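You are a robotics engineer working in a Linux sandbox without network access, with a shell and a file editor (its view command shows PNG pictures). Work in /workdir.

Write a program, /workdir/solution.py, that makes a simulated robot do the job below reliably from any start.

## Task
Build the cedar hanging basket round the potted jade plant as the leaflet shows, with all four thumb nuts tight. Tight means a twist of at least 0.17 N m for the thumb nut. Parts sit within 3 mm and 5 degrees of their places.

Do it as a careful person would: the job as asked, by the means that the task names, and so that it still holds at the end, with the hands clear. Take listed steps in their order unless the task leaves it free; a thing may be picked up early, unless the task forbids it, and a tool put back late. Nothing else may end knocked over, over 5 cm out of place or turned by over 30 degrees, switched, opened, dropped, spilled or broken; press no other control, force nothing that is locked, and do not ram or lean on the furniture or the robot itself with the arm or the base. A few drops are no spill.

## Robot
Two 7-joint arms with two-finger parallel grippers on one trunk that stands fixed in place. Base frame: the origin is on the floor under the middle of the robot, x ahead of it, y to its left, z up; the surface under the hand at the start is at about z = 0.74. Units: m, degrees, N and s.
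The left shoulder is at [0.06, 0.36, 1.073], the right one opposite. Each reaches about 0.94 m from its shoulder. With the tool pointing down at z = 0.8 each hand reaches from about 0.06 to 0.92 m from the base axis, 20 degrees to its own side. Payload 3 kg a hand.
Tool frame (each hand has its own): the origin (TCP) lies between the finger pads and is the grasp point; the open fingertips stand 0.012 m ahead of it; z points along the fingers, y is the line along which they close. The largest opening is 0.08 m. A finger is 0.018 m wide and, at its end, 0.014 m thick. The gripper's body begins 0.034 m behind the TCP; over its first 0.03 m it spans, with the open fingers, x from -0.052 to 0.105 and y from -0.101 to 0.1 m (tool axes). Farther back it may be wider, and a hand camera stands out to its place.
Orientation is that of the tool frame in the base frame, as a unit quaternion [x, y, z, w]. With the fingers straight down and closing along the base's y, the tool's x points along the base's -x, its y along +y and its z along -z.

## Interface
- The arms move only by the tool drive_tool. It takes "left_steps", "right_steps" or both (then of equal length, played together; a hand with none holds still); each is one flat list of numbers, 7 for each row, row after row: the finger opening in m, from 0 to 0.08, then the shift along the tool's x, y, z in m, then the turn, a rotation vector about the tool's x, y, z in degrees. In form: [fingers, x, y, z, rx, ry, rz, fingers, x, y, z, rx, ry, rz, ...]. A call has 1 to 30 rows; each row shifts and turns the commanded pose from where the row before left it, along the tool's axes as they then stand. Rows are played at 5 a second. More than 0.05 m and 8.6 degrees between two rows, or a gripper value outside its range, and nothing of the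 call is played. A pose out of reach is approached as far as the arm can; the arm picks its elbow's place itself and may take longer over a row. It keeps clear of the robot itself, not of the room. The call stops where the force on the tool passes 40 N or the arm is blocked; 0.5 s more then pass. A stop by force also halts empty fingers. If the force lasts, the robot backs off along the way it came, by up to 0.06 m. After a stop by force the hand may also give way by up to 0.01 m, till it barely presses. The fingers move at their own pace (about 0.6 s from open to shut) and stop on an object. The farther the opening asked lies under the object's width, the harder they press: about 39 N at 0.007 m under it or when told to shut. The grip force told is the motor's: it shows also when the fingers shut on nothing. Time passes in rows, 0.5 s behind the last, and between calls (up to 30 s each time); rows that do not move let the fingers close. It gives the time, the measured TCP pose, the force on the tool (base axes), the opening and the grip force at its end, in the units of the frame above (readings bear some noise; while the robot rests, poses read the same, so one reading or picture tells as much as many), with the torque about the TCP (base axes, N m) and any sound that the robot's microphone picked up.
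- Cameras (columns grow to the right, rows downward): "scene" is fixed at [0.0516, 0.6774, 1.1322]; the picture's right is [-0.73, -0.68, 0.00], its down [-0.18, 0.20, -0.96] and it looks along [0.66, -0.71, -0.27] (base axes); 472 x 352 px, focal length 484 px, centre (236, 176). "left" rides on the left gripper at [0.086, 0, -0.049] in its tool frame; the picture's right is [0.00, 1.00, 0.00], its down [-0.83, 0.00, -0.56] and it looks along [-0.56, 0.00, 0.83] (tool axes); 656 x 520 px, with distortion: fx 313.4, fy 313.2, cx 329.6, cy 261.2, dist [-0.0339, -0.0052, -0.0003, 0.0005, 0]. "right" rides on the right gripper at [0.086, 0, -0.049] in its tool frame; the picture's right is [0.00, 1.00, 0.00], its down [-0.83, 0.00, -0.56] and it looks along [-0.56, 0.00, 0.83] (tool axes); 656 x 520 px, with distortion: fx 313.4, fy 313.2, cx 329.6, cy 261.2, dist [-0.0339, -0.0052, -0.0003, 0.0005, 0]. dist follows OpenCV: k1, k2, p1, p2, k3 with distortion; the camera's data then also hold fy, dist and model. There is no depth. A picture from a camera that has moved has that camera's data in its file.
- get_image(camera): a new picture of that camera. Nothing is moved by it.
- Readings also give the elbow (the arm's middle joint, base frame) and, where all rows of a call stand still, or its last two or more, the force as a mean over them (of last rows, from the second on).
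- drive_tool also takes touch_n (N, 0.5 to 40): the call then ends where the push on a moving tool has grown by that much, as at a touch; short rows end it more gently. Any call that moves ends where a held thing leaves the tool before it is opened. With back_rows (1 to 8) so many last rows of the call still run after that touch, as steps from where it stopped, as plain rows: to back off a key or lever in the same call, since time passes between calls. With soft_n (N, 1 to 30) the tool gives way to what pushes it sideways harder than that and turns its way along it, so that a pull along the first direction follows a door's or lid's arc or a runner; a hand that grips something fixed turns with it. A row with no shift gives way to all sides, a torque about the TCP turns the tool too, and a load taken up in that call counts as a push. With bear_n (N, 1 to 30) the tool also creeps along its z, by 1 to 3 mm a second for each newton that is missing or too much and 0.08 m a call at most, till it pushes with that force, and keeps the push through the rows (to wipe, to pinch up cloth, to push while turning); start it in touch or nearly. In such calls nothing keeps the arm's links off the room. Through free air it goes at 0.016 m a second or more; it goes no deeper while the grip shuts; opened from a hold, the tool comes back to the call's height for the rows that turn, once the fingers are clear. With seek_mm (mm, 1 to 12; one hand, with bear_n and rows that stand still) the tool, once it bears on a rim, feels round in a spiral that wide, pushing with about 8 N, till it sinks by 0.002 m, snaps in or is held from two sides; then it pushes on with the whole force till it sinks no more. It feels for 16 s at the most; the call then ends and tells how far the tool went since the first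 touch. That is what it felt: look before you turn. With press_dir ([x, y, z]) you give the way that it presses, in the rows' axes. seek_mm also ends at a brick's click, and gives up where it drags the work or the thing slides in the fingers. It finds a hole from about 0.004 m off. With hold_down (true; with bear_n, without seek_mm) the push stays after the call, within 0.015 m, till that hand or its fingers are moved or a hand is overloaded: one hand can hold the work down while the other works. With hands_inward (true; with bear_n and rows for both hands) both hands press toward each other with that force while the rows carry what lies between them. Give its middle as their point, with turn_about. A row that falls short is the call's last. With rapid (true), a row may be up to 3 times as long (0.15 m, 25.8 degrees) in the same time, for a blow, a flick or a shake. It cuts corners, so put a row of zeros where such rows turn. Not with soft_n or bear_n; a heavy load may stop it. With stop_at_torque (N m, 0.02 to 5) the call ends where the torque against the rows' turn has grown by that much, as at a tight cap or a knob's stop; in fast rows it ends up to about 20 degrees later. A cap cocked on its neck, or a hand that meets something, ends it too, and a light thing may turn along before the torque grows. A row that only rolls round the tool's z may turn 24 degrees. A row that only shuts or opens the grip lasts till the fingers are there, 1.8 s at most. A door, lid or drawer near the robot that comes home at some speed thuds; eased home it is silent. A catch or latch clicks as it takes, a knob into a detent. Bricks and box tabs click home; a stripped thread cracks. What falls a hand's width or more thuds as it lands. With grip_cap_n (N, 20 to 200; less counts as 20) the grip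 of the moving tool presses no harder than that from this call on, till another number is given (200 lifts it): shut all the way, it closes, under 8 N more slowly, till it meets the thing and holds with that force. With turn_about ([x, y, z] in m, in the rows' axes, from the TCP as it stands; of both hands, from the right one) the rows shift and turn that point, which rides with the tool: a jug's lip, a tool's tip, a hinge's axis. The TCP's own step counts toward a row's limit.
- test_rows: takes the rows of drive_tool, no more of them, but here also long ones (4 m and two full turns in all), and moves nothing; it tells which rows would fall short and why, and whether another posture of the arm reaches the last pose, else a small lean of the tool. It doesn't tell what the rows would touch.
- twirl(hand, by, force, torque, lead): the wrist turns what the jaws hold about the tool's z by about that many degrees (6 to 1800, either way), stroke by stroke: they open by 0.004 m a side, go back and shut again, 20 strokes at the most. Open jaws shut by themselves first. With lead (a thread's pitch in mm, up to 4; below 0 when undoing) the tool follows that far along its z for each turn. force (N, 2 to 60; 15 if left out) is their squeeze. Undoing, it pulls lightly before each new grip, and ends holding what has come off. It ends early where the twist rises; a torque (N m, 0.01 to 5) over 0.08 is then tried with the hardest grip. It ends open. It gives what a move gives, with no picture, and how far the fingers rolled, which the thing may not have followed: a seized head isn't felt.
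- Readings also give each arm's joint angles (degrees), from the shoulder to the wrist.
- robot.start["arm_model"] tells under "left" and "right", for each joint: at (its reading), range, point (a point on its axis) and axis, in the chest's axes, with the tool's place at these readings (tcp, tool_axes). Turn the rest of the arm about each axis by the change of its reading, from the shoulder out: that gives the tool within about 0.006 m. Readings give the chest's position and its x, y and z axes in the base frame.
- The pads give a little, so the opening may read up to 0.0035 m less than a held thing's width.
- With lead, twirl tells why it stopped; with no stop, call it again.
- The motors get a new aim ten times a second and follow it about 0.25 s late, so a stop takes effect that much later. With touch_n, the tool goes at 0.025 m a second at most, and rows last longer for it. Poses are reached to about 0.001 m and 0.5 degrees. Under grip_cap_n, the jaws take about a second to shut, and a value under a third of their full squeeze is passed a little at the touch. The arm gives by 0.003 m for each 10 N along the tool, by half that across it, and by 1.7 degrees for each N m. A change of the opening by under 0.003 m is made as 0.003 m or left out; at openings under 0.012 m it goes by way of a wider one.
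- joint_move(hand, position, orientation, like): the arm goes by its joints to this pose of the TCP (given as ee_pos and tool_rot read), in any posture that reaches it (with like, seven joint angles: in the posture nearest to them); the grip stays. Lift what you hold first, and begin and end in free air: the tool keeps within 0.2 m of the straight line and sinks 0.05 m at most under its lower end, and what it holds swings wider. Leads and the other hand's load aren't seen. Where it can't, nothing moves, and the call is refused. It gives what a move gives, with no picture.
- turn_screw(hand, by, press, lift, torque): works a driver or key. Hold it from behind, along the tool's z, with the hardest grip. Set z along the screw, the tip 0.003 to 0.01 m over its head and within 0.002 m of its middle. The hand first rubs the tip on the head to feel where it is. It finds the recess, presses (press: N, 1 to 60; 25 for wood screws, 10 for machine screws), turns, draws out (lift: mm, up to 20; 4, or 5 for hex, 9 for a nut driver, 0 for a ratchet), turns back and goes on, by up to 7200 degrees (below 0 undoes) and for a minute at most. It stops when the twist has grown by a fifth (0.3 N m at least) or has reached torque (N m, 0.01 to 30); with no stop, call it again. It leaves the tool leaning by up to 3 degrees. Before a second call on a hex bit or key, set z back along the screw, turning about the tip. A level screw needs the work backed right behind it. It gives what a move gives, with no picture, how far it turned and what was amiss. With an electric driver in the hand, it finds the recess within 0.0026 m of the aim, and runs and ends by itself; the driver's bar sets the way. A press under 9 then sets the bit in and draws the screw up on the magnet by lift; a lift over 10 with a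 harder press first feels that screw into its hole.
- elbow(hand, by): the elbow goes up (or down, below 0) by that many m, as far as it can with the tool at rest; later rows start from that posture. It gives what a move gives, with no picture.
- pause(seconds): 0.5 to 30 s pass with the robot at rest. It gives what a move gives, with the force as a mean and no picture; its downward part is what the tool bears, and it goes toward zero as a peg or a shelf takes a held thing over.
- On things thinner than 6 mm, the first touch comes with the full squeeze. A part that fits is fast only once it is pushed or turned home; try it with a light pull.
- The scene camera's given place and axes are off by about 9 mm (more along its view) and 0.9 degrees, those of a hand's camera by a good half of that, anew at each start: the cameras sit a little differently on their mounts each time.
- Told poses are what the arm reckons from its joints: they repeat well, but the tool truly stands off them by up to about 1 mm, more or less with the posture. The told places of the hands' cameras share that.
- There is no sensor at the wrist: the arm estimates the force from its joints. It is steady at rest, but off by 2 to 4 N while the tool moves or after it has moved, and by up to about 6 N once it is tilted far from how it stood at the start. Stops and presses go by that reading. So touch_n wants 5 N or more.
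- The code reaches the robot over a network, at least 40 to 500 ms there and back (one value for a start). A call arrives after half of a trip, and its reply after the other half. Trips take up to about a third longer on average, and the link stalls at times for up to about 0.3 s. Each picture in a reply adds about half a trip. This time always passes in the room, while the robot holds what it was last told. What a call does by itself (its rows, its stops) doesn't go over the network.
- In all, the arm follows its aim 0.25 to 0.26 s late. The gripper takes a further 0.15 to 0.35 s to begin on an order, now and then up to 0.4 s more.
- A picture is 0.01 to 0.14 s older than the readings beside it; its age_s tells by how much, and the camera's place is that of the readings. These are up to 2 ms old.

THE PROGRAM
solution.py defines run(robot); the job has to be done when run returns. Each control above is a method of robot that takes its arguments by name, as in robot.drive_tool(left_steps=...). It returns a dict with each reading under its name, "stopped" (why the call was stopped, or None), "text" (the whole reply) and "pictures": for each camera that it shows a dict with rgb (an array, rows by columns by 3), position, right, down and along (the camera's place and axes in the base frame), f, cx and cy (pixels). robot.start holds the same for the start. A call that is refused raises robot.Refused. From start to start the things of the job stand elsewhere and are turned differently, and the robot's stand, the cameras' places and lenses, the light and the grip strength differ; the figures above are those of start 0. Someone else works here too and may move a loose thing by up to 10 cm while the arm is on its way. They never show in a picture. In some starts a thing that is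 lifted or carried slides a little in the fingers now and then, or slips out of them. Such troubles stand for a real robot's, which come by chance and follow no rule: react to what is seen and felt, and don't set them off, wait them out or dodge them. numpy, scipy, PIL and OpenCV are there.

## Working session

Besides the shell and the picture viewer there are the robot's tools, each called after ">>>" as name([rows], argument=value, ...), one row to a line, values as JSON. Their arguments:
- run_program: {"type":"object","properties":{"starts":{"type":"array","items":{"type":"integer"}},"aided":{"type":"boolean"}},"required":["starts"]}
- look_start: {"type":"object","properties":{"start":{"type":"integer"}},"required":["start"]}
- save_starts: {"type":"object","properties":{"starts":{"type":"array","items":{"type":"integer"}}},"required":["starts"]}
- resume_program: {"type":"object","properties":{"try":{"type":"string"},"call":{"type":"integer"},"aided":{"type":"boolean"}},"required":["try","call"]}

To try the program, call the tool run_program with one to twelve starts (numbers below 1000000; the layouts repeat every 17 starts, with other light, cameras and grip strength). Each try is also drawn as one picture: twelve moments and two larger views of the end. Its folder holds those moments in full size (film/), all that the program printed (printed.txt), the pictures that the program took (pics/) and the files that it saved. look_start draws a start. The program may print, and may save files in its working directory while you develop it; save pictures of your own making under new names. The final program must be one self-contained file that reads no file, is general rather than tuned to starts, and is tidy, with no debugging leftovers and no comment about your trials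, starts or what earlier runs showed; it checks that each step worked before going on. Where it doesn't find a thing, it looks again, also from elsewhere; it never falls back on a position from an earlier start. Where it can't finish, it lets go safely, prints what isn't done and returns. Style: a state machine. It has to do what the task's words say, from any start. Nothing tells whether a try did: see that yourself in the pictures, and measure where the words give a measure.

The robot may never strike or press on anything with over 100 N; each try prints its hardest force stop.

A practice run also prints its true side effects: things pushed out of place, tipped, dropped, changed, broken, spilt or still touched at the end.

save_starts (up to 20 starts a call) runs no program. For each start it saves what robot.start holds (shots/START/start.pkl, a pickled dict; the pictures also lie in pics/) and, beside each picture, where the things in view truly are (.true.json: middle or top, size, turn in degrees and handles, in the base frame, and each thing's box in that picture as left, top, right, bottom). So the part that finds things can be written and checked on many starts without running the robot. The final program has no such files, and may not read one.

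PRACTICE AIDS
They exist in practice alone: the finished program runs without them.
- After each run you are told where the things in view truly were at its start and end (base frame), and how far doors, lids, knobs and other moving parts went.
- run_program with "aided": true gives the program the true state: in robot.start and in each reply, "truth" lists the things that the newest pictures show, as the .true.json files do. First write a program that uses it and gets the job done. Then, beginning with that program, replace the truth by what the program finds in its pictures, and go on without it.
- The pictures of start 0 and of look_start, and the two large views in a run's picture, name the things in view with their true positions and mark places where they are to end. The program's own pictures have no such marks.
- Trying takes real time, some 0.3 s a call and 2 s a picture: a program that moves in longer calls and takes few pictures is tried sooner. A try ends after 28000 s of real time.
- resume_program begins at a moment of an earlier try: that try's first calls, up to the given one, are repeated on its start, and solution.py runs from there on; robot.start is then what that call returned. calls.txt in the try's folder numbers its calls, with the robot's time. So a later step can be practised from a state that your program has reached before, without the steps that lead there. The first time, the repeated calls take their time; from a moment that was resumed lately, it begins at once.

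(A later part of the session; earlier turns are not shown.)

```bash
cd /workdir; ls; wc -l src/*; cat mk.sh; cat src/10_core.py src/12_shapes.py
```

```text
__pycache__
ba0.py
ba1.py
ba2.py
ba3.py
cal0.npy
cals.pkl
cals2.pkl
col.py
dev.py
devcam.py
lib0.py
m1.py
m2.py
m3.py
mk.sh
mont.py
montage.py
pics
runs
shots
solution.py
src
start0
t_cal.py
t_dbg.py
t_dims.py
t_dims2.py
t_dims3.py
t_find.py
t_hand.py
t_plan.py
t_pot.py
t_site.py
t_site2.py
v
  108 src/10_core.py
  209 src/12_shapes.py
  131 src/15_view.py
   99 src/16_fit.py
  109 src/17_calib.py
  148 src/18_find.py
  132 src/20_arm.py
   79 src/22_room.py
   78 src/24_grips.py
  324 src/26_world.py
   28 src/x_arm0.py
   33 src/x_exp.py
   31 src/x_log.py
   10 src/x_util.py
 1519 total
#!/bin/bash
# usage: mk.sh [extra files]   dev build with logging
cd /workdir; cat src/[0-9]*.py src/x_log.py "$@" > solution.py; python3 -m py_compile solution.py
from collections import namedtuple
from enum import Enum
from itertools import product

import cv2
import numpy as np
from scipy import ndimage
from scipy.optimize import least_squares
from scipy.spatial.transform import Rotation

HANDS = ("left", "right")
UP = np.array([0.0, 0.0, 1.0])
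DOWN = np.diag([-1.0, 1.0, -1.0])     # tool axes: fingers down, camera on the robot's side
OPEN = 0.08


# ---------------------------------------------------------------- poses

def spin(axis, degrees):
    """Rotation matrix about the x, y or z axis."""
    c, s = np.cos(np.radians(degrees)), np.sin(np.radians(degrees))
    i, j = {"x": (1, 2), "y": (2, 0), "z": (0, 1)}[axis]
    R = np.eye(3)
    R[i, i], R[i, j], R[j, i], R[j, j] = c, -s, s, c
    return R


def rotation(vector):
    return cv2.Rodrigues(np.asarray(vector, float).reshape(3, 1))[0]


def rotvec(R):
    return Rotation.from_matrix(R).as_rotvec()


def wrap(degrees, period=360.0):
    return (degrees + period / 2) % period - period / 2


def bearing(v):
    return float(np.degrees(np.arctan2(v[1], v[0])))


def heading(degrees):
    return spin("z", degrees)[:, 0]


def unit(v):
    return v / np.maximum(np.linalg.norm(v, axis=-1, keepdims=True), 1e-12)


def cross(a, b):
    return np.array([a[1] * b[2] - a[2] * b[1], a[2] * b[0] - a[0] * b[2], a[0] * b[1] - a[1] * b[0]])


def at_height(p, z):
    return np.array([p[0], p[1], z])


def tool_axes(yaw, pitch=0.0, roll=0.0):
    """Fingers down, the camera on the side opposite to `yaw`; a positive pitch raises the camera."""
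    return spin("z", yaw) @ spin("x", roll) @ spin("y", pitch) @ DOWN


class Pose:
    """A rigid frame: origin p and axes R."""

    def __init__(self, p, R=None):
        self.p = np.array(p, float)
        self.R = np.eye(3) if R is None else np.array(R, float)

    def __matmul__(self, other):
        return Pose(self.p + self.R @ other.p, self.R @ other.R)

    def __call__(self, points):
        return np.asarray(points) @ self.R.T + self.p

    def inverse(self):
        return Pose(-self.R.T @ self.p, self.R.T)

    def shifted(self, shift):
        return Pose(self.p + shift, self.R)

    def raised(self, dz):
        return self.shifted(dz * UP)

    def nudged(self, twist):
        """Shifted and turned about its own origin, both along the outer axes."""
        return Pose(self.p + twist[:3], rotation(twist[3:]) @ self.R)

    def twist_to(self, other):
        return np.r_[other.p - self.p, rotvec(other.R @ self.R.T)]

    def gap(self, other):
        twist = self.twist_to(other)
        return np.linalg.norm(twist[:3]), np.degrees(np.linalg.norm(twist[3:]))

    @property
    def yaw(self):
        return bearing(self.R[:, 0])

    @property
    def tilt(self):
        return float(np.degrees(np.arccos(np.clip(self.R[2, 2], -1, 1))))


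def flat_pose(x, y, z, yaw):
    return Pose([x, y, z], spin("z", yaw))


# ---------------------------------------------------------------- the things of the job

SLAT_SIDE = 0.02
ROD_OFFSET = 0.08                     # the rods stand at plus or minus this, both ways, from the floor's middle
ROD_TOP = 0.107
BOARD_TOP = 0.012
RAIL_TOP = 0.032
STACK_TOP = RAIL_TOP + 3 * SLAT_SIDE
EYE_THICKNESS = 0.003
NUT_HEIGHT = 0.016
CORNERS = ROD_OFFSET * np.array([[1.0, 1, 0], [-1, 1, 0], [-1, -1, 0], [1, -1, 0]])

# For each material: the map in which it stands out, and by how much at least (grey levels; below 0 if darker).
CONTRASTS = {"wood": ("warm", 14), "brass": ("gold", 18), "pot": ("lush", 6), "steel": ("blue", 22),
             "iron": ("red", -10), "hole": ("red", -22)}


def box_surface(low, high, spacing=0.005):
    lines = [np.linspace(a, b, max(2, int(np.ceil((b - a) / spacing)) + 1)) for a, b in zip(low, high)]
    points = np.stack(np.meshgrid(*lines, indexing="ij"), -1).reshape(-1, 3)
    return points[((points == np.array(low)) | (points == np.array(high))).any(1)]


def circle(axis, count):
    """Unit vectors all round an axis."""
    first = unit(np.cross(axis, np.eye(3)[np.argmin(np.abs(axis))]))
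    angles = np.linspace(0, 2 * np.pi, count, endpoint=False)[:, None]
    return np.cos(angles) * first + np.sin(angles) * np.cross(axis, first)


def middles(length, spacing):
    count = max(2, int(round(length / spacing)))
    return (np.arange(count)[:, None] + 0.5) / count


class Block:
    """A box along the axes of its thing."""

    def __init__(self, material, middle, size):
        self.material, self.middle, self.half = material, np.array(middle, float), np.array(size, float) / 2
        points, along, faces = [], [], []
        for i, a, b in np.ndindex(3, 2, 2):
            normals = np.eye(3)[[(i + 1) % 3, (i + 2) % 3]] * [[2 * a - 1], [2 * b - 1]]
            steps = (2 * middles(2 * self.half[i], 0.007) - 1) * np.eye(3)[i]
            points.append(self.middle + (normals.sum(0) + steps) * self.half)
            along += [np.eye(3)[i]] * len(steps)
            faces += [normals] * len(steps)
        self.points, self.along, self.faces = np.vstack(points), np.array(along), np.array(faces)

    def surface(self):
        return box_surface(self.middle - self.half, self.middle + self.half, 0.007)

    def outline(self, eye):
        """Points on the outline as seen from `eye`, the way it runs there, and the way outward."""
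        facing = np.einsum("nfi,ni->nf", self.faces, eye - self.points) > 0
        edge = facing[:, 0] != facing[:, 1]
        return self.points[edge], self.along[edge], self.faces[edge].sum(1)

    def depth(self, eye, rays):
        ends = (self.middle - eye + self.half * [[[-1]], [[1]]]) / rays
        enter, leave = ends.min(0).max(1), ends.max(0).min(1)
        return np.where((enter < leave) & (enter > 0), enter, np.inf)


class Bar:
    """A cylinder or cone from a to b."""

    def __init__(self, material, a, b, radius, end_radius=None):
        self.material, self.a, self.b, self.radius = material, np.array(a, float), np.array(b, float), radius
        self.length = np.linalg.norm(self.b - self.a)
        self.axis = (self.b - self.a) / self.length
        self.flare = 0.0 if end_radius is None else (end_radius - radius) / self.length
        self.round = circle(self.axis, int(np.clip(radius / 0.0005, 8, 48)))

    def skin(self, along, outward):
        return self.a + along * self.axis + (self.radius + self.flare * along) * outward

    def surface(self):
        along = np.linspace(0, self.length, int(self.length / 0.007) + 2)
        lids = [self.a + end * self.axis + share * (self.radius + self.flare * end) * self.round[::3]
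                for end in (0, self.length) for share in np.arange(0, self.radius - 0.004, 0.008) / self.radius]
        return np.vstack([self.skin(s, self.round) for s in along] + lids)

    def outline(self, eye):
        height = (eye - self.a) @ self.axis
        across = eye - self.a - height * self.axis
        limit = self.radius + self.flare * height
        parts = [(np.empty((0, 3)),) * 3]
        if abs(limit) < np.linalg.norm(across):
            cosine = limit / np.linalg.norm(across)
            along = middles(self.length, min(0.007, self.length / 5)) * self.length
            for sine in np.sqrt(1 - cosine ** 2) * np.array([-1, 1]):
                outward = cosine * unit(across) + sine * np.cross(self.axis, unit(across)) + 0 * along
                parts.append((self.skin(along, outward), self.axis + self.flare * outward, outward))
        if self.radius > 0.0025:
            for end, way in ((0.0, -1), (self.length, 1)):
                outward = self.round[(self.round @ across > limit) != (way * (height - end) > 0)]
                parts.append((self.skin(end, outward), np.cross(self.axis, outward), outward + way * self.axis))
        return [np.vstack(column) for column in zip(*parts)]

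    def depth(self, eye, rays):
        offset = eye - self.a
        start, rate = offset @ self.axis, rays @ self.axis + 1e-12
        near, far = np.sort((np.array([[0], [self.length]]) - start) / rate, 0)
        radius = self.radius + self.flare * start
        a = 1 - rate ** 2 * (1 + self.flare ** 2)
        b = rays @ offset - rate * (start + self.flare * radius)
        c = offset @ offset - start ** 2 - radius ** 2
        best = np.full(len(rays), np.inf)
        for t in (far, np.clip(-b / np.maximum(a, 1e-9), near, far), near):
            best = np.where((a * t * t + 2 * b * t + c < 0) & (t > 0), t, best)
        return best


class Hole:
    """The mouth of a bore in a flat face."""
    material = "hole"

    def __init__(self, middle, normal, radius):
        self.middle, self.normal, self.radius = np.array(middle, float), np.array(normal, float), radius
        self.round = circle(self.normal, 16)

    def outline(self, eye):
        outward = self.round if unit(eye - self.middle) @ self.normal > 0.2 else self.round[:0]
        return self.middle + self.radius * outward, np.cross(self.normal, outward), outward


def hoop(material, middle, axis, radius, thickness, count):
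    points = np.array(middle) + radius * circle(np.array(axis, float), count)
    return [Bar(material, a, b, thickness / 2) for a, b in zip(points, np.roll(points, 1, 0))]


class Shape:
    """The form of a kind of thing, in its own frame."""

    def __init__(self, name, solids, holes=()):
        self.name, self.solids = name, solids
        self.marks = [part for part in solids if part.material in CONTRASTS] + list(holes)
        self.cloud = np.vstack([part.surface() for part in solids])
        self.low, self.high = self.cloud.min(0), self.cloud.max(0)
        self.middle = (self.low + self.high) / 2
        self.radius = np.linalg.norm(self.cloud - self.middle, axis=1).max()
        self.tall = self.high[2] - self.low[2] > 0.05


def floor_shape():
    solids = [Block("wood", (0, y, BOARD_TOP / 2), (0.199, 0.024, BOARD_TOP)) for y in np.linspace(-0.08, 0.08, 6)]
    solids += [Block("wood", (x, 0, RAIL_TOP - SLAT_SIDE / 2), (SLAT_SIDE, 0.2, SLAT_SIDE)) for x in (-0.08, 0.08)]
    solids += hoop("ring", (0, 0, BOARD_TOP + 0.004), UP, 0.045, 0.008, 10)
    for corner in CORNERS:
        solids += [Bar("shank", corner + RAIL_TOP * UP, corner + 0.093 * UP, 0.003),
                   Bar("steel", corner + 0.093 * UP, corner + 0.102 * UP, 0.0031),
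                   Bar("steel", corner + 0.102 * UP, corner + ROD_TOP * UP, 0.0031, 0.0022)]
    return Shape("floor", solids)


def hanger_shape():
    solids = [Bar("wood", 0.172 * UP, 0.208 * UP, 0.013)] + hoop("loop", 0.2245 * UP, (0, 1, 0), 0.0165, 0.004, 10)
    for corner in CORNERS:
        bends = [r * unit(corner) + z * UP for r, z in ((0.102, 0.003), (0.075, 0.003), (0.066, 0.05), (0.007, 0.172))]
        solids += [Bar("iron", corner, corner + EYE_THICKNESS * UP, 0.0105), Bar("tab", bends[0], bends[1], 0.003)]
        solids += [Bar("iron", a, b, 0.0018) for a, b in zip(bends[1:], bends[2:])]
    return Shape("hanger", solids)


FLOOR = floor_shape()
HANGER = hanger_shape()
SLAT = Shape("slat", [Block("wood", (0, 0, 0), (0.2, SLAT_SIDE, SLAT_SIDE))],
             [Hole((x, 0, z * SLAT_SIDE / 2), z * UP, 0.00375) for x in (-ROD_OFFSET, ROD_OFFSET) for z in (-1, 1)])
NUT = Shape("nut", [Bar("brass", -0.004 * UP, 0.0065 * UP, 0.0123), Bar("brass", 0.0065 * UP, 0.008 * UP, 0.0123, 0.011),
                    Bar("brass", -0.008 * UP, -0.004 * UP, 0.007)],
            [Hole(z * NUT_HEIGHT / 2 * UP, z * UP, 0.0031) for z in (-1, 1)])
PLANT = Shape("plant", [Bar("pot", 0 * UP, 0.085 * UP, 0.0355, 0.046), Bar("pot", 0.085 * UP, 0.092 * UP, 0.0497),
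                        Bar("trunk", 0.092 * UP, 0.14 * UP, 0.008)]
              + [Block("leaves", (0, y, 0.125), (0.036, 0.032, 0.062)) for y in (-0.028, 0.028)])


class Thing:
    """A part of the kit. It rides on its base: the floor once it is built in, an arm while it is held."""

    def __init__(self, shape, pose, base=None):
        self.shape, self.base = shape, base
        self.pose = pose

    @property
    def pose(self):
        return self.base.pose @ self.place if self.base else self.place

    @pose.setter
    def pose(self, pose):
        self.place = self.base.pose.inverse() @ pose if self.base else pose

    def rest_on(self, base):
        pose, self.base = self.pose, base
        self.pose = pose

    @property
    def loose(self):
        return self.base is None and self.shape is not FLOOR

    @property
    def middle(self):
        return self.pose(self.shape.middle)

    @property
    def cloud(self):
        return self.pose(self.shape.cloud)
```

```bash
cd /workdir; cat src/15_view.py src/16_fit.py src/17_calib.py
```

```text
# ---------------------------------------------------------------- cameras

BLENDS = {"red": (1, 0, 0), "blue": (0, 0, 1), "warm": (1, 0, -1), "gold": (0, 1, -1), "lush": (-1.3, 1, 0)}


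def camera_axes(picture):
    return Rotation.from_matrix(np.stack([picture["right"], picture["down"], picture["along"]], 1)).as_matrix()


class Lens:
    """What stays the same for a hand's camera: its mount in the tool frame and its colour cast."""

    def __init__(self, picture, tool):
        self.mount = tool.inverse() @ Pose(picture["position"], camera_axes(picture))
        self.told_axes = self.mount.R
        self.balance = np.ones(3, np.float32)

    def balance_on(self, views):
        """Takes the commonest colour, that of the table, for grey."""
        pixels = np.vstack([view.rgb[20:340:6, 20:-20:6].reshape(-1, 3) for view in views]) + 4.0
        tints = np.log(pixels / pixels[:, 1:2])
        tint = np.median(tints, 0)
        for _ in range(4):
            tint = np.median(tints[np.abs(tints - tint).max(1) < 0.06], 0)
        self.balance = np.exp(-tint).astype(np.float32)


class View:
    """A picture of a hand's camera, with projection and maps of the materials in it."""

    def __init__(self, picture, tool, opening, lens):
        self.rgb = np.asarray(picture["rgb"])
        self.lens, self.opening, self.told = lens, opening, tool
        self.axes = camera_axes(picture)
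        self.focal = np.array([picture["f"], picture.get("fy", picture["f"])], float)
        self.centre = np.array([picture["cx"], picture["cy"]], float) - 0.5
        self.dist = np.array(picture.get("dist", np.zeros(5)), float)
        self.size = np.array(self.rgb.shape[1::-1])
        self.maps = {}

    @property
    def tool(self):
        return Pose(self.told.p, self.axes @ self.lens.told_axes.T)

    @property
    def camera(self):
        return self.tool @ self.lens.mount

    def distort(self, x, y):
        k1, k2, p1, p2, k3 = self.dist
        r = x * x + y * y
        gain = 1 + r * (k1 + r * (k2 + r * k3))
        return x * gain + 2 * p1 * x * y + p2 * (r + 2 * x * x), y * gain + p1 * (r + 2 * y * y) + 2 * p2 * x * y

    def project(self, points):
        camera = self.camera
        q = (np.asarray(points) - camera.p) @ camera.R
        depth = np.maximum(q[..., 2], 1e-4)
        x, y = self.distort(np.clip(q[..., 0] / depth, -1.4, 1.4), np.clip(q[..., 1] / depth, -1.4, 1.4))
        return np.stack([x, y], -1) * self.focal + self.centre

    def rays(self, pixels):
        wanted = (np.asarray(pixels, float) - self.centre) / self.focal
        flat = wanted.copy()
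        for _ in range(6):
            flat += wanted - np.stack(self.distort(flat[..., 0], flat[..., 1]), -1)
        return np.concatenate([flat, np.ones_like(flat[..., :1])], -1) @ self.camera.R.T

    def on_plane(self, pixels, z):
        rays, eye = self.rays(pixels), self.camera.p
        return eye + rays * (z - eye[2]) / np.minimum(rays[..., 2:], -1e-6)

    def sample(self, name, pixels):
        """A map's values at pixel places (an array of rows by columns by 2); zero outside the picture."""
        pixels = np.asarray(pixels, np.float32)
        if not pixels.size:
            return pixels[..., 0]
        return cv2.remap(self.map(name), pixels[..., 0], pixels[..., 1], cv2.INTER_LINEAR)

    def at(self, name, points):
        return self.sample(name, self.project(points)[None])[0]

    def map(self, name):
        if name not in self.maps:
            self.maps[name] = np.ascontiguousarray(self.compute(name), np.float32)
        return self.maps[name]

    def compute(self, name):
        if name == "open":
            return self.unhidden()
        colour = self.rgb * self.lens.balance
        if name in BLENDS:
            return colour @ np.float32(BLENDS[name])
        red, green, blue = np.moveaxis(cv2.GaussianBlur(colour, (0, 0), 0.8) + 4, -1, 0)
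        ruddy, yellow = np.log(red / green), np.log(green / blue)
        if name == "wood":
            return (ruddy > 0.13) & (yellow > 0.03) & (yellow < 0.22 + 0.9 * ruddy) & (red > 30)
        if name == "brass":
            return (yellow > 0.3 + 0.9 * np.maximum(ruddy, 0)) & (ruddy > -0.12) & (red > 40)
        if name == "green":
            return (ruddy < -0.16) & (yellow > 0.08)
        grey = (np.abs(ruddy) < 0.09) & (np.abs(yellow - 0.01) < 0.11)
        level = np.median(green[grey & (self.map("open") > 0)]) if grey.mean() > 0.02 else 120.0
        if name == "table":
            return grey & (green > 0.5 * level) & (green < 1.45 * level)
        if name == "white":
            return (np.abs(ruddy) < 0.14) & (np.abs(yellow) < 0.25) & (green > min(1.3 * level, 225))
        if name == "wire":
            return np.clip(cv2.medianBlur(np.clip(red, 0, 255).astype(np.uint8), 21) / red - 1, 0, 0.6) * (ruddy < 0.15)
        raise ValueError(name)

    def unhidden(self):
        """One where the hand's own fingers and body are not in the way."""
        mask = np.zeros(self.rgb.shape[:2], np.uint8)
        mask[3:-3, 3:-3] = 1
        for low, high in finger_boxes(self.opening) + [((-0.02, -0.1, -0.045), (0.02, 0.1, -0.032))]:
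            corners = self.tool(box_surface(np.array(low) - 0.001, np.array(high) + 0.001, 0.01))
            cv2.fillConvexPoly(mask, cv2.convexHull(self.project(corners).astype(np.int32)), 0)
        return mask


def finger_boxes(opening):
    """Boxes (low and high corner, tool frame) round both fingers."""
    boxes = []
    for inner, outer, top, bottom, half in ((0.0, 0.0145, -0.006, 0.012, 0.009), (0.0, 0.02, -0.014, -0.006, 0.0095),
                                            (0.009, 0.027, -0.034, -0.014, 0.0105)):
        inner, outer = inner + opening / 2, outer + opening / 2
        boxes += [((-half, inner, top), (half, outer, bottom)), ((-half, -outer, top), (half, -inner, bottom))]
    return boxes


# ---------------------------------------------------------------- fitting shapes to pictures

ON_TABLE = (0.01, 0.01, 0, 0, 0, 6.0)         # how far a pose may give: m along and degrees about the base's axes
ANYHOW = (0.01, 0.01, 0.01, 8.0, 8.0, 8.0)


def first_hits(eye, rays, things):
    """For each ray (of unit length) the depth and the material of the first thing that it meets."""
    depth, material = np.full(len(rays), np.inf), np.full(len(rays), "", "U8")
    for thing in things:
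        offset = thing.middle - eye
        near = np.flatnonzero(offset @ offset - (rays @ offset) ** 2 < thing.shape.radius ** 2)
        if len(near):
            own_eye, own_rays = thing.pose.inverse()(eye), rays[near] @ thing.pose.R + 1e-12
            for part in thing.shape.solids:
                hit = part.depth(own_eye, own_rays)
                closer = hit < depth[near]
                depth[near[closer]], material[near[closer]] = hit[closer], part.material
    return depth, material


class Edges:
    """The outline of a thing where a view can show it, and how far off it the picture's own edges lie."""

    def __init__(self, thing, view, scene, reach, materials=None):
        eye, pose = view.camera.p, thing.pose
        parts = [part for part in thing.shape.marks if materials is None or part.material in materials]
        outlines = [part.outline(pose.inverse()(eye)) for part in parts]
        points, along, outward = (np.vstack(column) @ pose.R.T for column in zip(*outlines))
        points = points + pose.p
        material = np.repeat([part.material for part in parts], [len(outline[0]) for outline in outlines])
        pixels = view.project(points)
        slopes = (view.project(points + 1e-4 * np.eye(3)[:, None]) - pixels) / 1e-4
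        normals = unit(np.einsum("ni,inj->nj", along, slopes))[:, ::-1] * [1, -1]
        normals *= np.where(np.einsum("ni,inj,nj->n", outward, slopes, normals) < 0, -1, 1)[:, None]
        distance = np.linalg.norm(points - eye, axis=1)
        keep = np.flatnonzero(view.sample("open", pixels[None])[0] > 0.99)
        beside = pixels[keep] + np.where(material[keep] == "hole", 0, 2.0)[:, None] * normals[keep]
        depth, behind = first_hits(eye, unit(view.rays(beside)), [thing] + [t for t in scene if t is not thing])
        keep = keep[(depth > distance[keep] - 0.002) & (behind != material[keep])]
        self.material, self.pixels, self.normals = material[keep], pixels[keep], normals[keep]
        self.scale = view.focal[0] / distance[keep]
        slope = np.einsum("inj,nj->ni", slopes[:, keep], self.normals)
        self.jacobian = np.hstack([slope, np.cross(points[keep] - pose.p, slope)])
        self.shift = np.full(len(keep), np.nan)
        for name in np.unique(self.material):
            rows = self.material == name
            line = np.clip(reach * self.scale[rows], 2.0, 30.0)
            self.shift[rows] = strongest_step(view, *CONTRASTS[name], self.pixels[rows], self.normals[rows], line)


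def strongest_step(view, name, least, pixels, normals, spans):
    """How far along each normal (pixels) a map steps down by at least `least`; NaN where it doesn't."""
    steps = np.arange(-np.ceil(spans.max()) - 2, np.ceil(spans.max()) + 2.1, 0.5)
    line = pixels[:, None] + steps[:, None] * normals[:, None]
    drop = ndimage.correlate1d(view.sample(name, line) / least, [0.25, 0.4, 0.35, 0, -0.35, -0.4, -0.25], 1)
    shown = ndimage.minimum_filter1d(view.sample("open", line), 7, 1) > 0.99
    peak = shown & (drop > 1) & (drop >= ndimage.maximum_filter1d(drop, 3, 1)) & (np.abs(steps) <= spans[:, None])
    worth = np.where(peak, drop * np.exp(-(steps / spans[:, None]) ** 2), 0)
    best = np.clip(worth.argmax(1), 1, len(steps) - 2)
    before, top, after = (drop[np.arange(len(best)), best + k] for k in (-1, 0, 1))
    fine = 0.25 * (before - after) / np.minimum(before - 2 * top + after, -1e-6)
    return np.where(peak.any(1), steps[best] + fine, np.nan)


def fit(thing, views, scene=(), give=ON_TABLE, reaches=(0.006, 0.003, 0.0015), materials=None, frame=None):
    """Moves a thing's pose till its outline lies on the edges in the views; it gives along and about `frame`.

    Returns the share of the visible outline that found an edge, and the number of visible outline points.
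    """
    frame = frame or Pose(thing.pose.p)
    give = np.kron(np.eye(2), frame.R) * np.r_[give[:3], np.radians(give[3:])]
    give[:3] += np.cross(give[3:].T, thing.pose.p - frame.p).T
    moved, share, count = np.zeros(6), 0.0, 0
    for reach in reaches:
        edges = [Edges(thing, view, scene, reach, materials) for view in views]
        shift, scale = (np.concatenate([getattr(e, name) for e in edges] + [[]]) for name in ("shift", "scale"))
        found, count = np.isfinite(shift), len(shift)
        if found.sum() < 6:
            return 0.0, count
        jacobian = np.vstack([e.jacobian for e in edges])[found] @ give
        shift, scale = shift[found], scale[found]
        step = np.zeros(6)
        for slack in np.geomspace(0.6, 0.15, 6):
            weight = 1 / (1 + ((jacobian @ step - shift) / np.maximum(0.6, slack * reach * scale)) ** 2)
            step = np.linalg.solve(jacobian.T * weight @ jacobian + np.eye(6), jacobian.T * weight @ shift - moved)
        thing.pose, moved = thing.pose.nudged(give @ step), moved + step
        share = np.sum(np.abs(jacobian @ step - shift) < np.maximum(1.2, 0.001 * scale)) / count
    return share, count


def best_views(thing, views, count=6):
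    """The views that show most of a thing, and largest."""
    def worth(view):
        points = thing.pose(thing.shape.cloud[::max(1, len(thing.shape.cloud) // 60)])
        return view.at("open", points).mean() ** 2 / np.linalg.norm(view.camera.p - thing.middle)
    return [view for view in sorted(views, key=worth, reverse=True)[:count] if worth(view) > 0.1]


# ---------------------------------------------------------------- calibrating a hand's camera on the holes in the parts

def measure_holes(view, guesses):
    """Middles of the level, round holes near these points, and whether there is one."""
    middles_, spokes = np.array(guesses, float).reshape(-1, 3), circle(UP, 24)
    radii = np.arange(0.0012, 0.0063, 0.0002)
    terms = np.c_[spokes[:, :2], np.ones(len(spokes))]
    for _ in range(4):
        pixels = view.project(middles_[:, None, None] + spokes[:, None] * radii[:, None]).reshape(-1, len(radii), 2)
        profile = view.sample("red", pixels).reshape(-1, len(spokes), len(radii))
        rise = np.maximum(np.diff(profile), 0) ** 3 + 1e-6
        rim = (rise * (radii[1:] - 0.0001)).sum(-1) / rise.sum(-1)
        solution = rim @ np.linalg.pinv(terms).T
        middles_[:, :2] += solution[:, :2]
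    inner, outer = profile[..., 0], profile[..., -6]
    shown = view.sample("open", pixels[:, -1].reshape(-1, len(spokes), 2)).min(1) > 0.99
    ringed = np.maximum(*(view.sample(name, pixels[:, -6].reshape(-1, len(spokes), 2)) for name in ("wood", "brass")))
    good = (shown & (ringed.mean(1) > 0.7) & (outer > 1.25 * inner + 8).all(1) & (np.abs(solution[:, 2] - 0.0035) < 0.001)
            & ((rim - solution @ terms.T).std(1) < 0.0003))
    return middles_, good


def holes_in(view, z):
    """Pixels of all the holes that a view shows at about the height z."""
    red = view.map("red")
    around = cv2.GaussianBlur(red, (0, 0), 4.5)
    dark = (around - cv2.GaussianBlur(red, (0, 0), 1.6)) / (around + 10)
    coloured = cv2.blur(np.maximum(view.map("wood"), view.map("brass")), (13, 13)) > 0.4
    rows, columns = np.nonzero((dark > 0.12) & (dark >= cv2.dilate(dark, np.ones((7, 7)))) & coloured)
    points = view.on_plane(np.c_[columns, rows], z)
    points = points[np.linalg.norm(points - view.camera.p, axis=1) < 0.55]
    points, good = measure_holes(view, points)
    return view.project(points[good])


def meet(eyes, rays, labels):
    """For each label, the point nearest to its rays."""
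    across = np.eye(3) - rays[:, :, None] * rays[:, None]
    normal, target = np.zeros((labels.max() + 1, 3, 3)), np.zeros((labels.max() + 1, 3, 1))
    np.add.at(normal, labels, across)
    np.add.at(target, labels, across @ eyes[..., None])
    return np.linalg.solve(normal + 1e-9 * np.eye(3), target)[..., 0]


def sight_lines(views, pixels):
    eyes = np.vstack([np.tile(view.camera.p, (len(own), 1)) for view, own in zip(views, pixels)])
    return eyes, unit(np.vstack([view.rays(own) for view, own in zip(views, pixels)]))


def rough_mount(lens, views, z):
    """Shifts the mount so that the holes of all views fall together. Returns their places, or None."""
    pixels = [holes_in(view, z) for view in views]
    owner = np.repeat(np.arange(len(views)), [len(own) for own in pixels])
    eyes, rays = sight_lines(views, pixels)
    points = eyes + rays * (z - eyes[:, 2:]) / rays[:, 2:]
    axes = np.array([view.tool.R for view in views])[owner]
    slopes = axes - (rays / rays[:, 2:])[:, :, None] * axes[:, 2:]
    a, b = np.nonzero((owner[:, None] < owner) & (np.linalg.norm(points[:, None] - points, axis=2) < 0.08))
    shifts = np.stack(np.meshgrid(*[np.arange(-0.03, 0.031, 0.003)] * 3), -1).reshape(-1, 3)
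    votes = [np.exp(-((points[a] - points[b] + (slopes[a] - slopes[b]) @ shift) ** 2).sum(1) / 0.005 ** 2).sum()
             for shift in shifts]
    shift = shifts[np.argmax(votes)]
    points = points + slopes @ shift
    places = []
    while len(points):
        near = np.linalg.norm(points[:, None] - points, axis=2) < 0.008
        group = near[near.sum(1).argmax()]
        if group.sum() >= 3:
            places.append(points[group].mean(0))
        points = points[~group]
    if len(places) < 5:
        return None
    lens.mount = lens.mount.shifted(shift)
    return np.array(places)


def calibrate(lens, views, level):
    """Finds the camera's true mount. Returns the height of the table, or None if the views don't suffice."""
    lens.balance_on(views)
    for view in views:
        view.maps.clear()
    told = lens.mount
    places = rough_mount(lens, views, level + SLAT_SIDE - 0.001)
    if places is None:
        return None
    for _ in range(3):
        measured = [measure_holes(view, places) for view in views]
        seen = np.array([good for _, good in measured])
        seen &= seen.sum(0) >= 3
        if seen.any(0).sum() < 5:
            lens.mount = told
            return None
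        pixels = [view.project(points[good]) for view, (points, _), good in zip(views, measured, seen)]
        labels, start = np.nonzero(seen)[1], lens.mount

        def misses(twist):
            lens.mount = start.nudged(twist)
            eyes, rays = sight_lines(views, pixels)
            return (np.cross(unit(meet(eyes, rays, labels)[labels] - eyes), rays) * views[0].focal[0]).ravel()

        miss = misses(least_squares(misses, np.zeros(6), x_scale=0.001, loss="cauchy", f_scale=0.2).x)
        places = meet(*sight_lines(views, pixels), labels)[np.unique(labels)]
    if np.percentile(np.abs(miss), 80) > 0.5:
        lens.mount = told
        return None
    heights = np.sort(places[:, 2])
    return float(np.median(heights[heights > np.percentile(heights, 75) - 0.002])) - SLAT_SIDE
```

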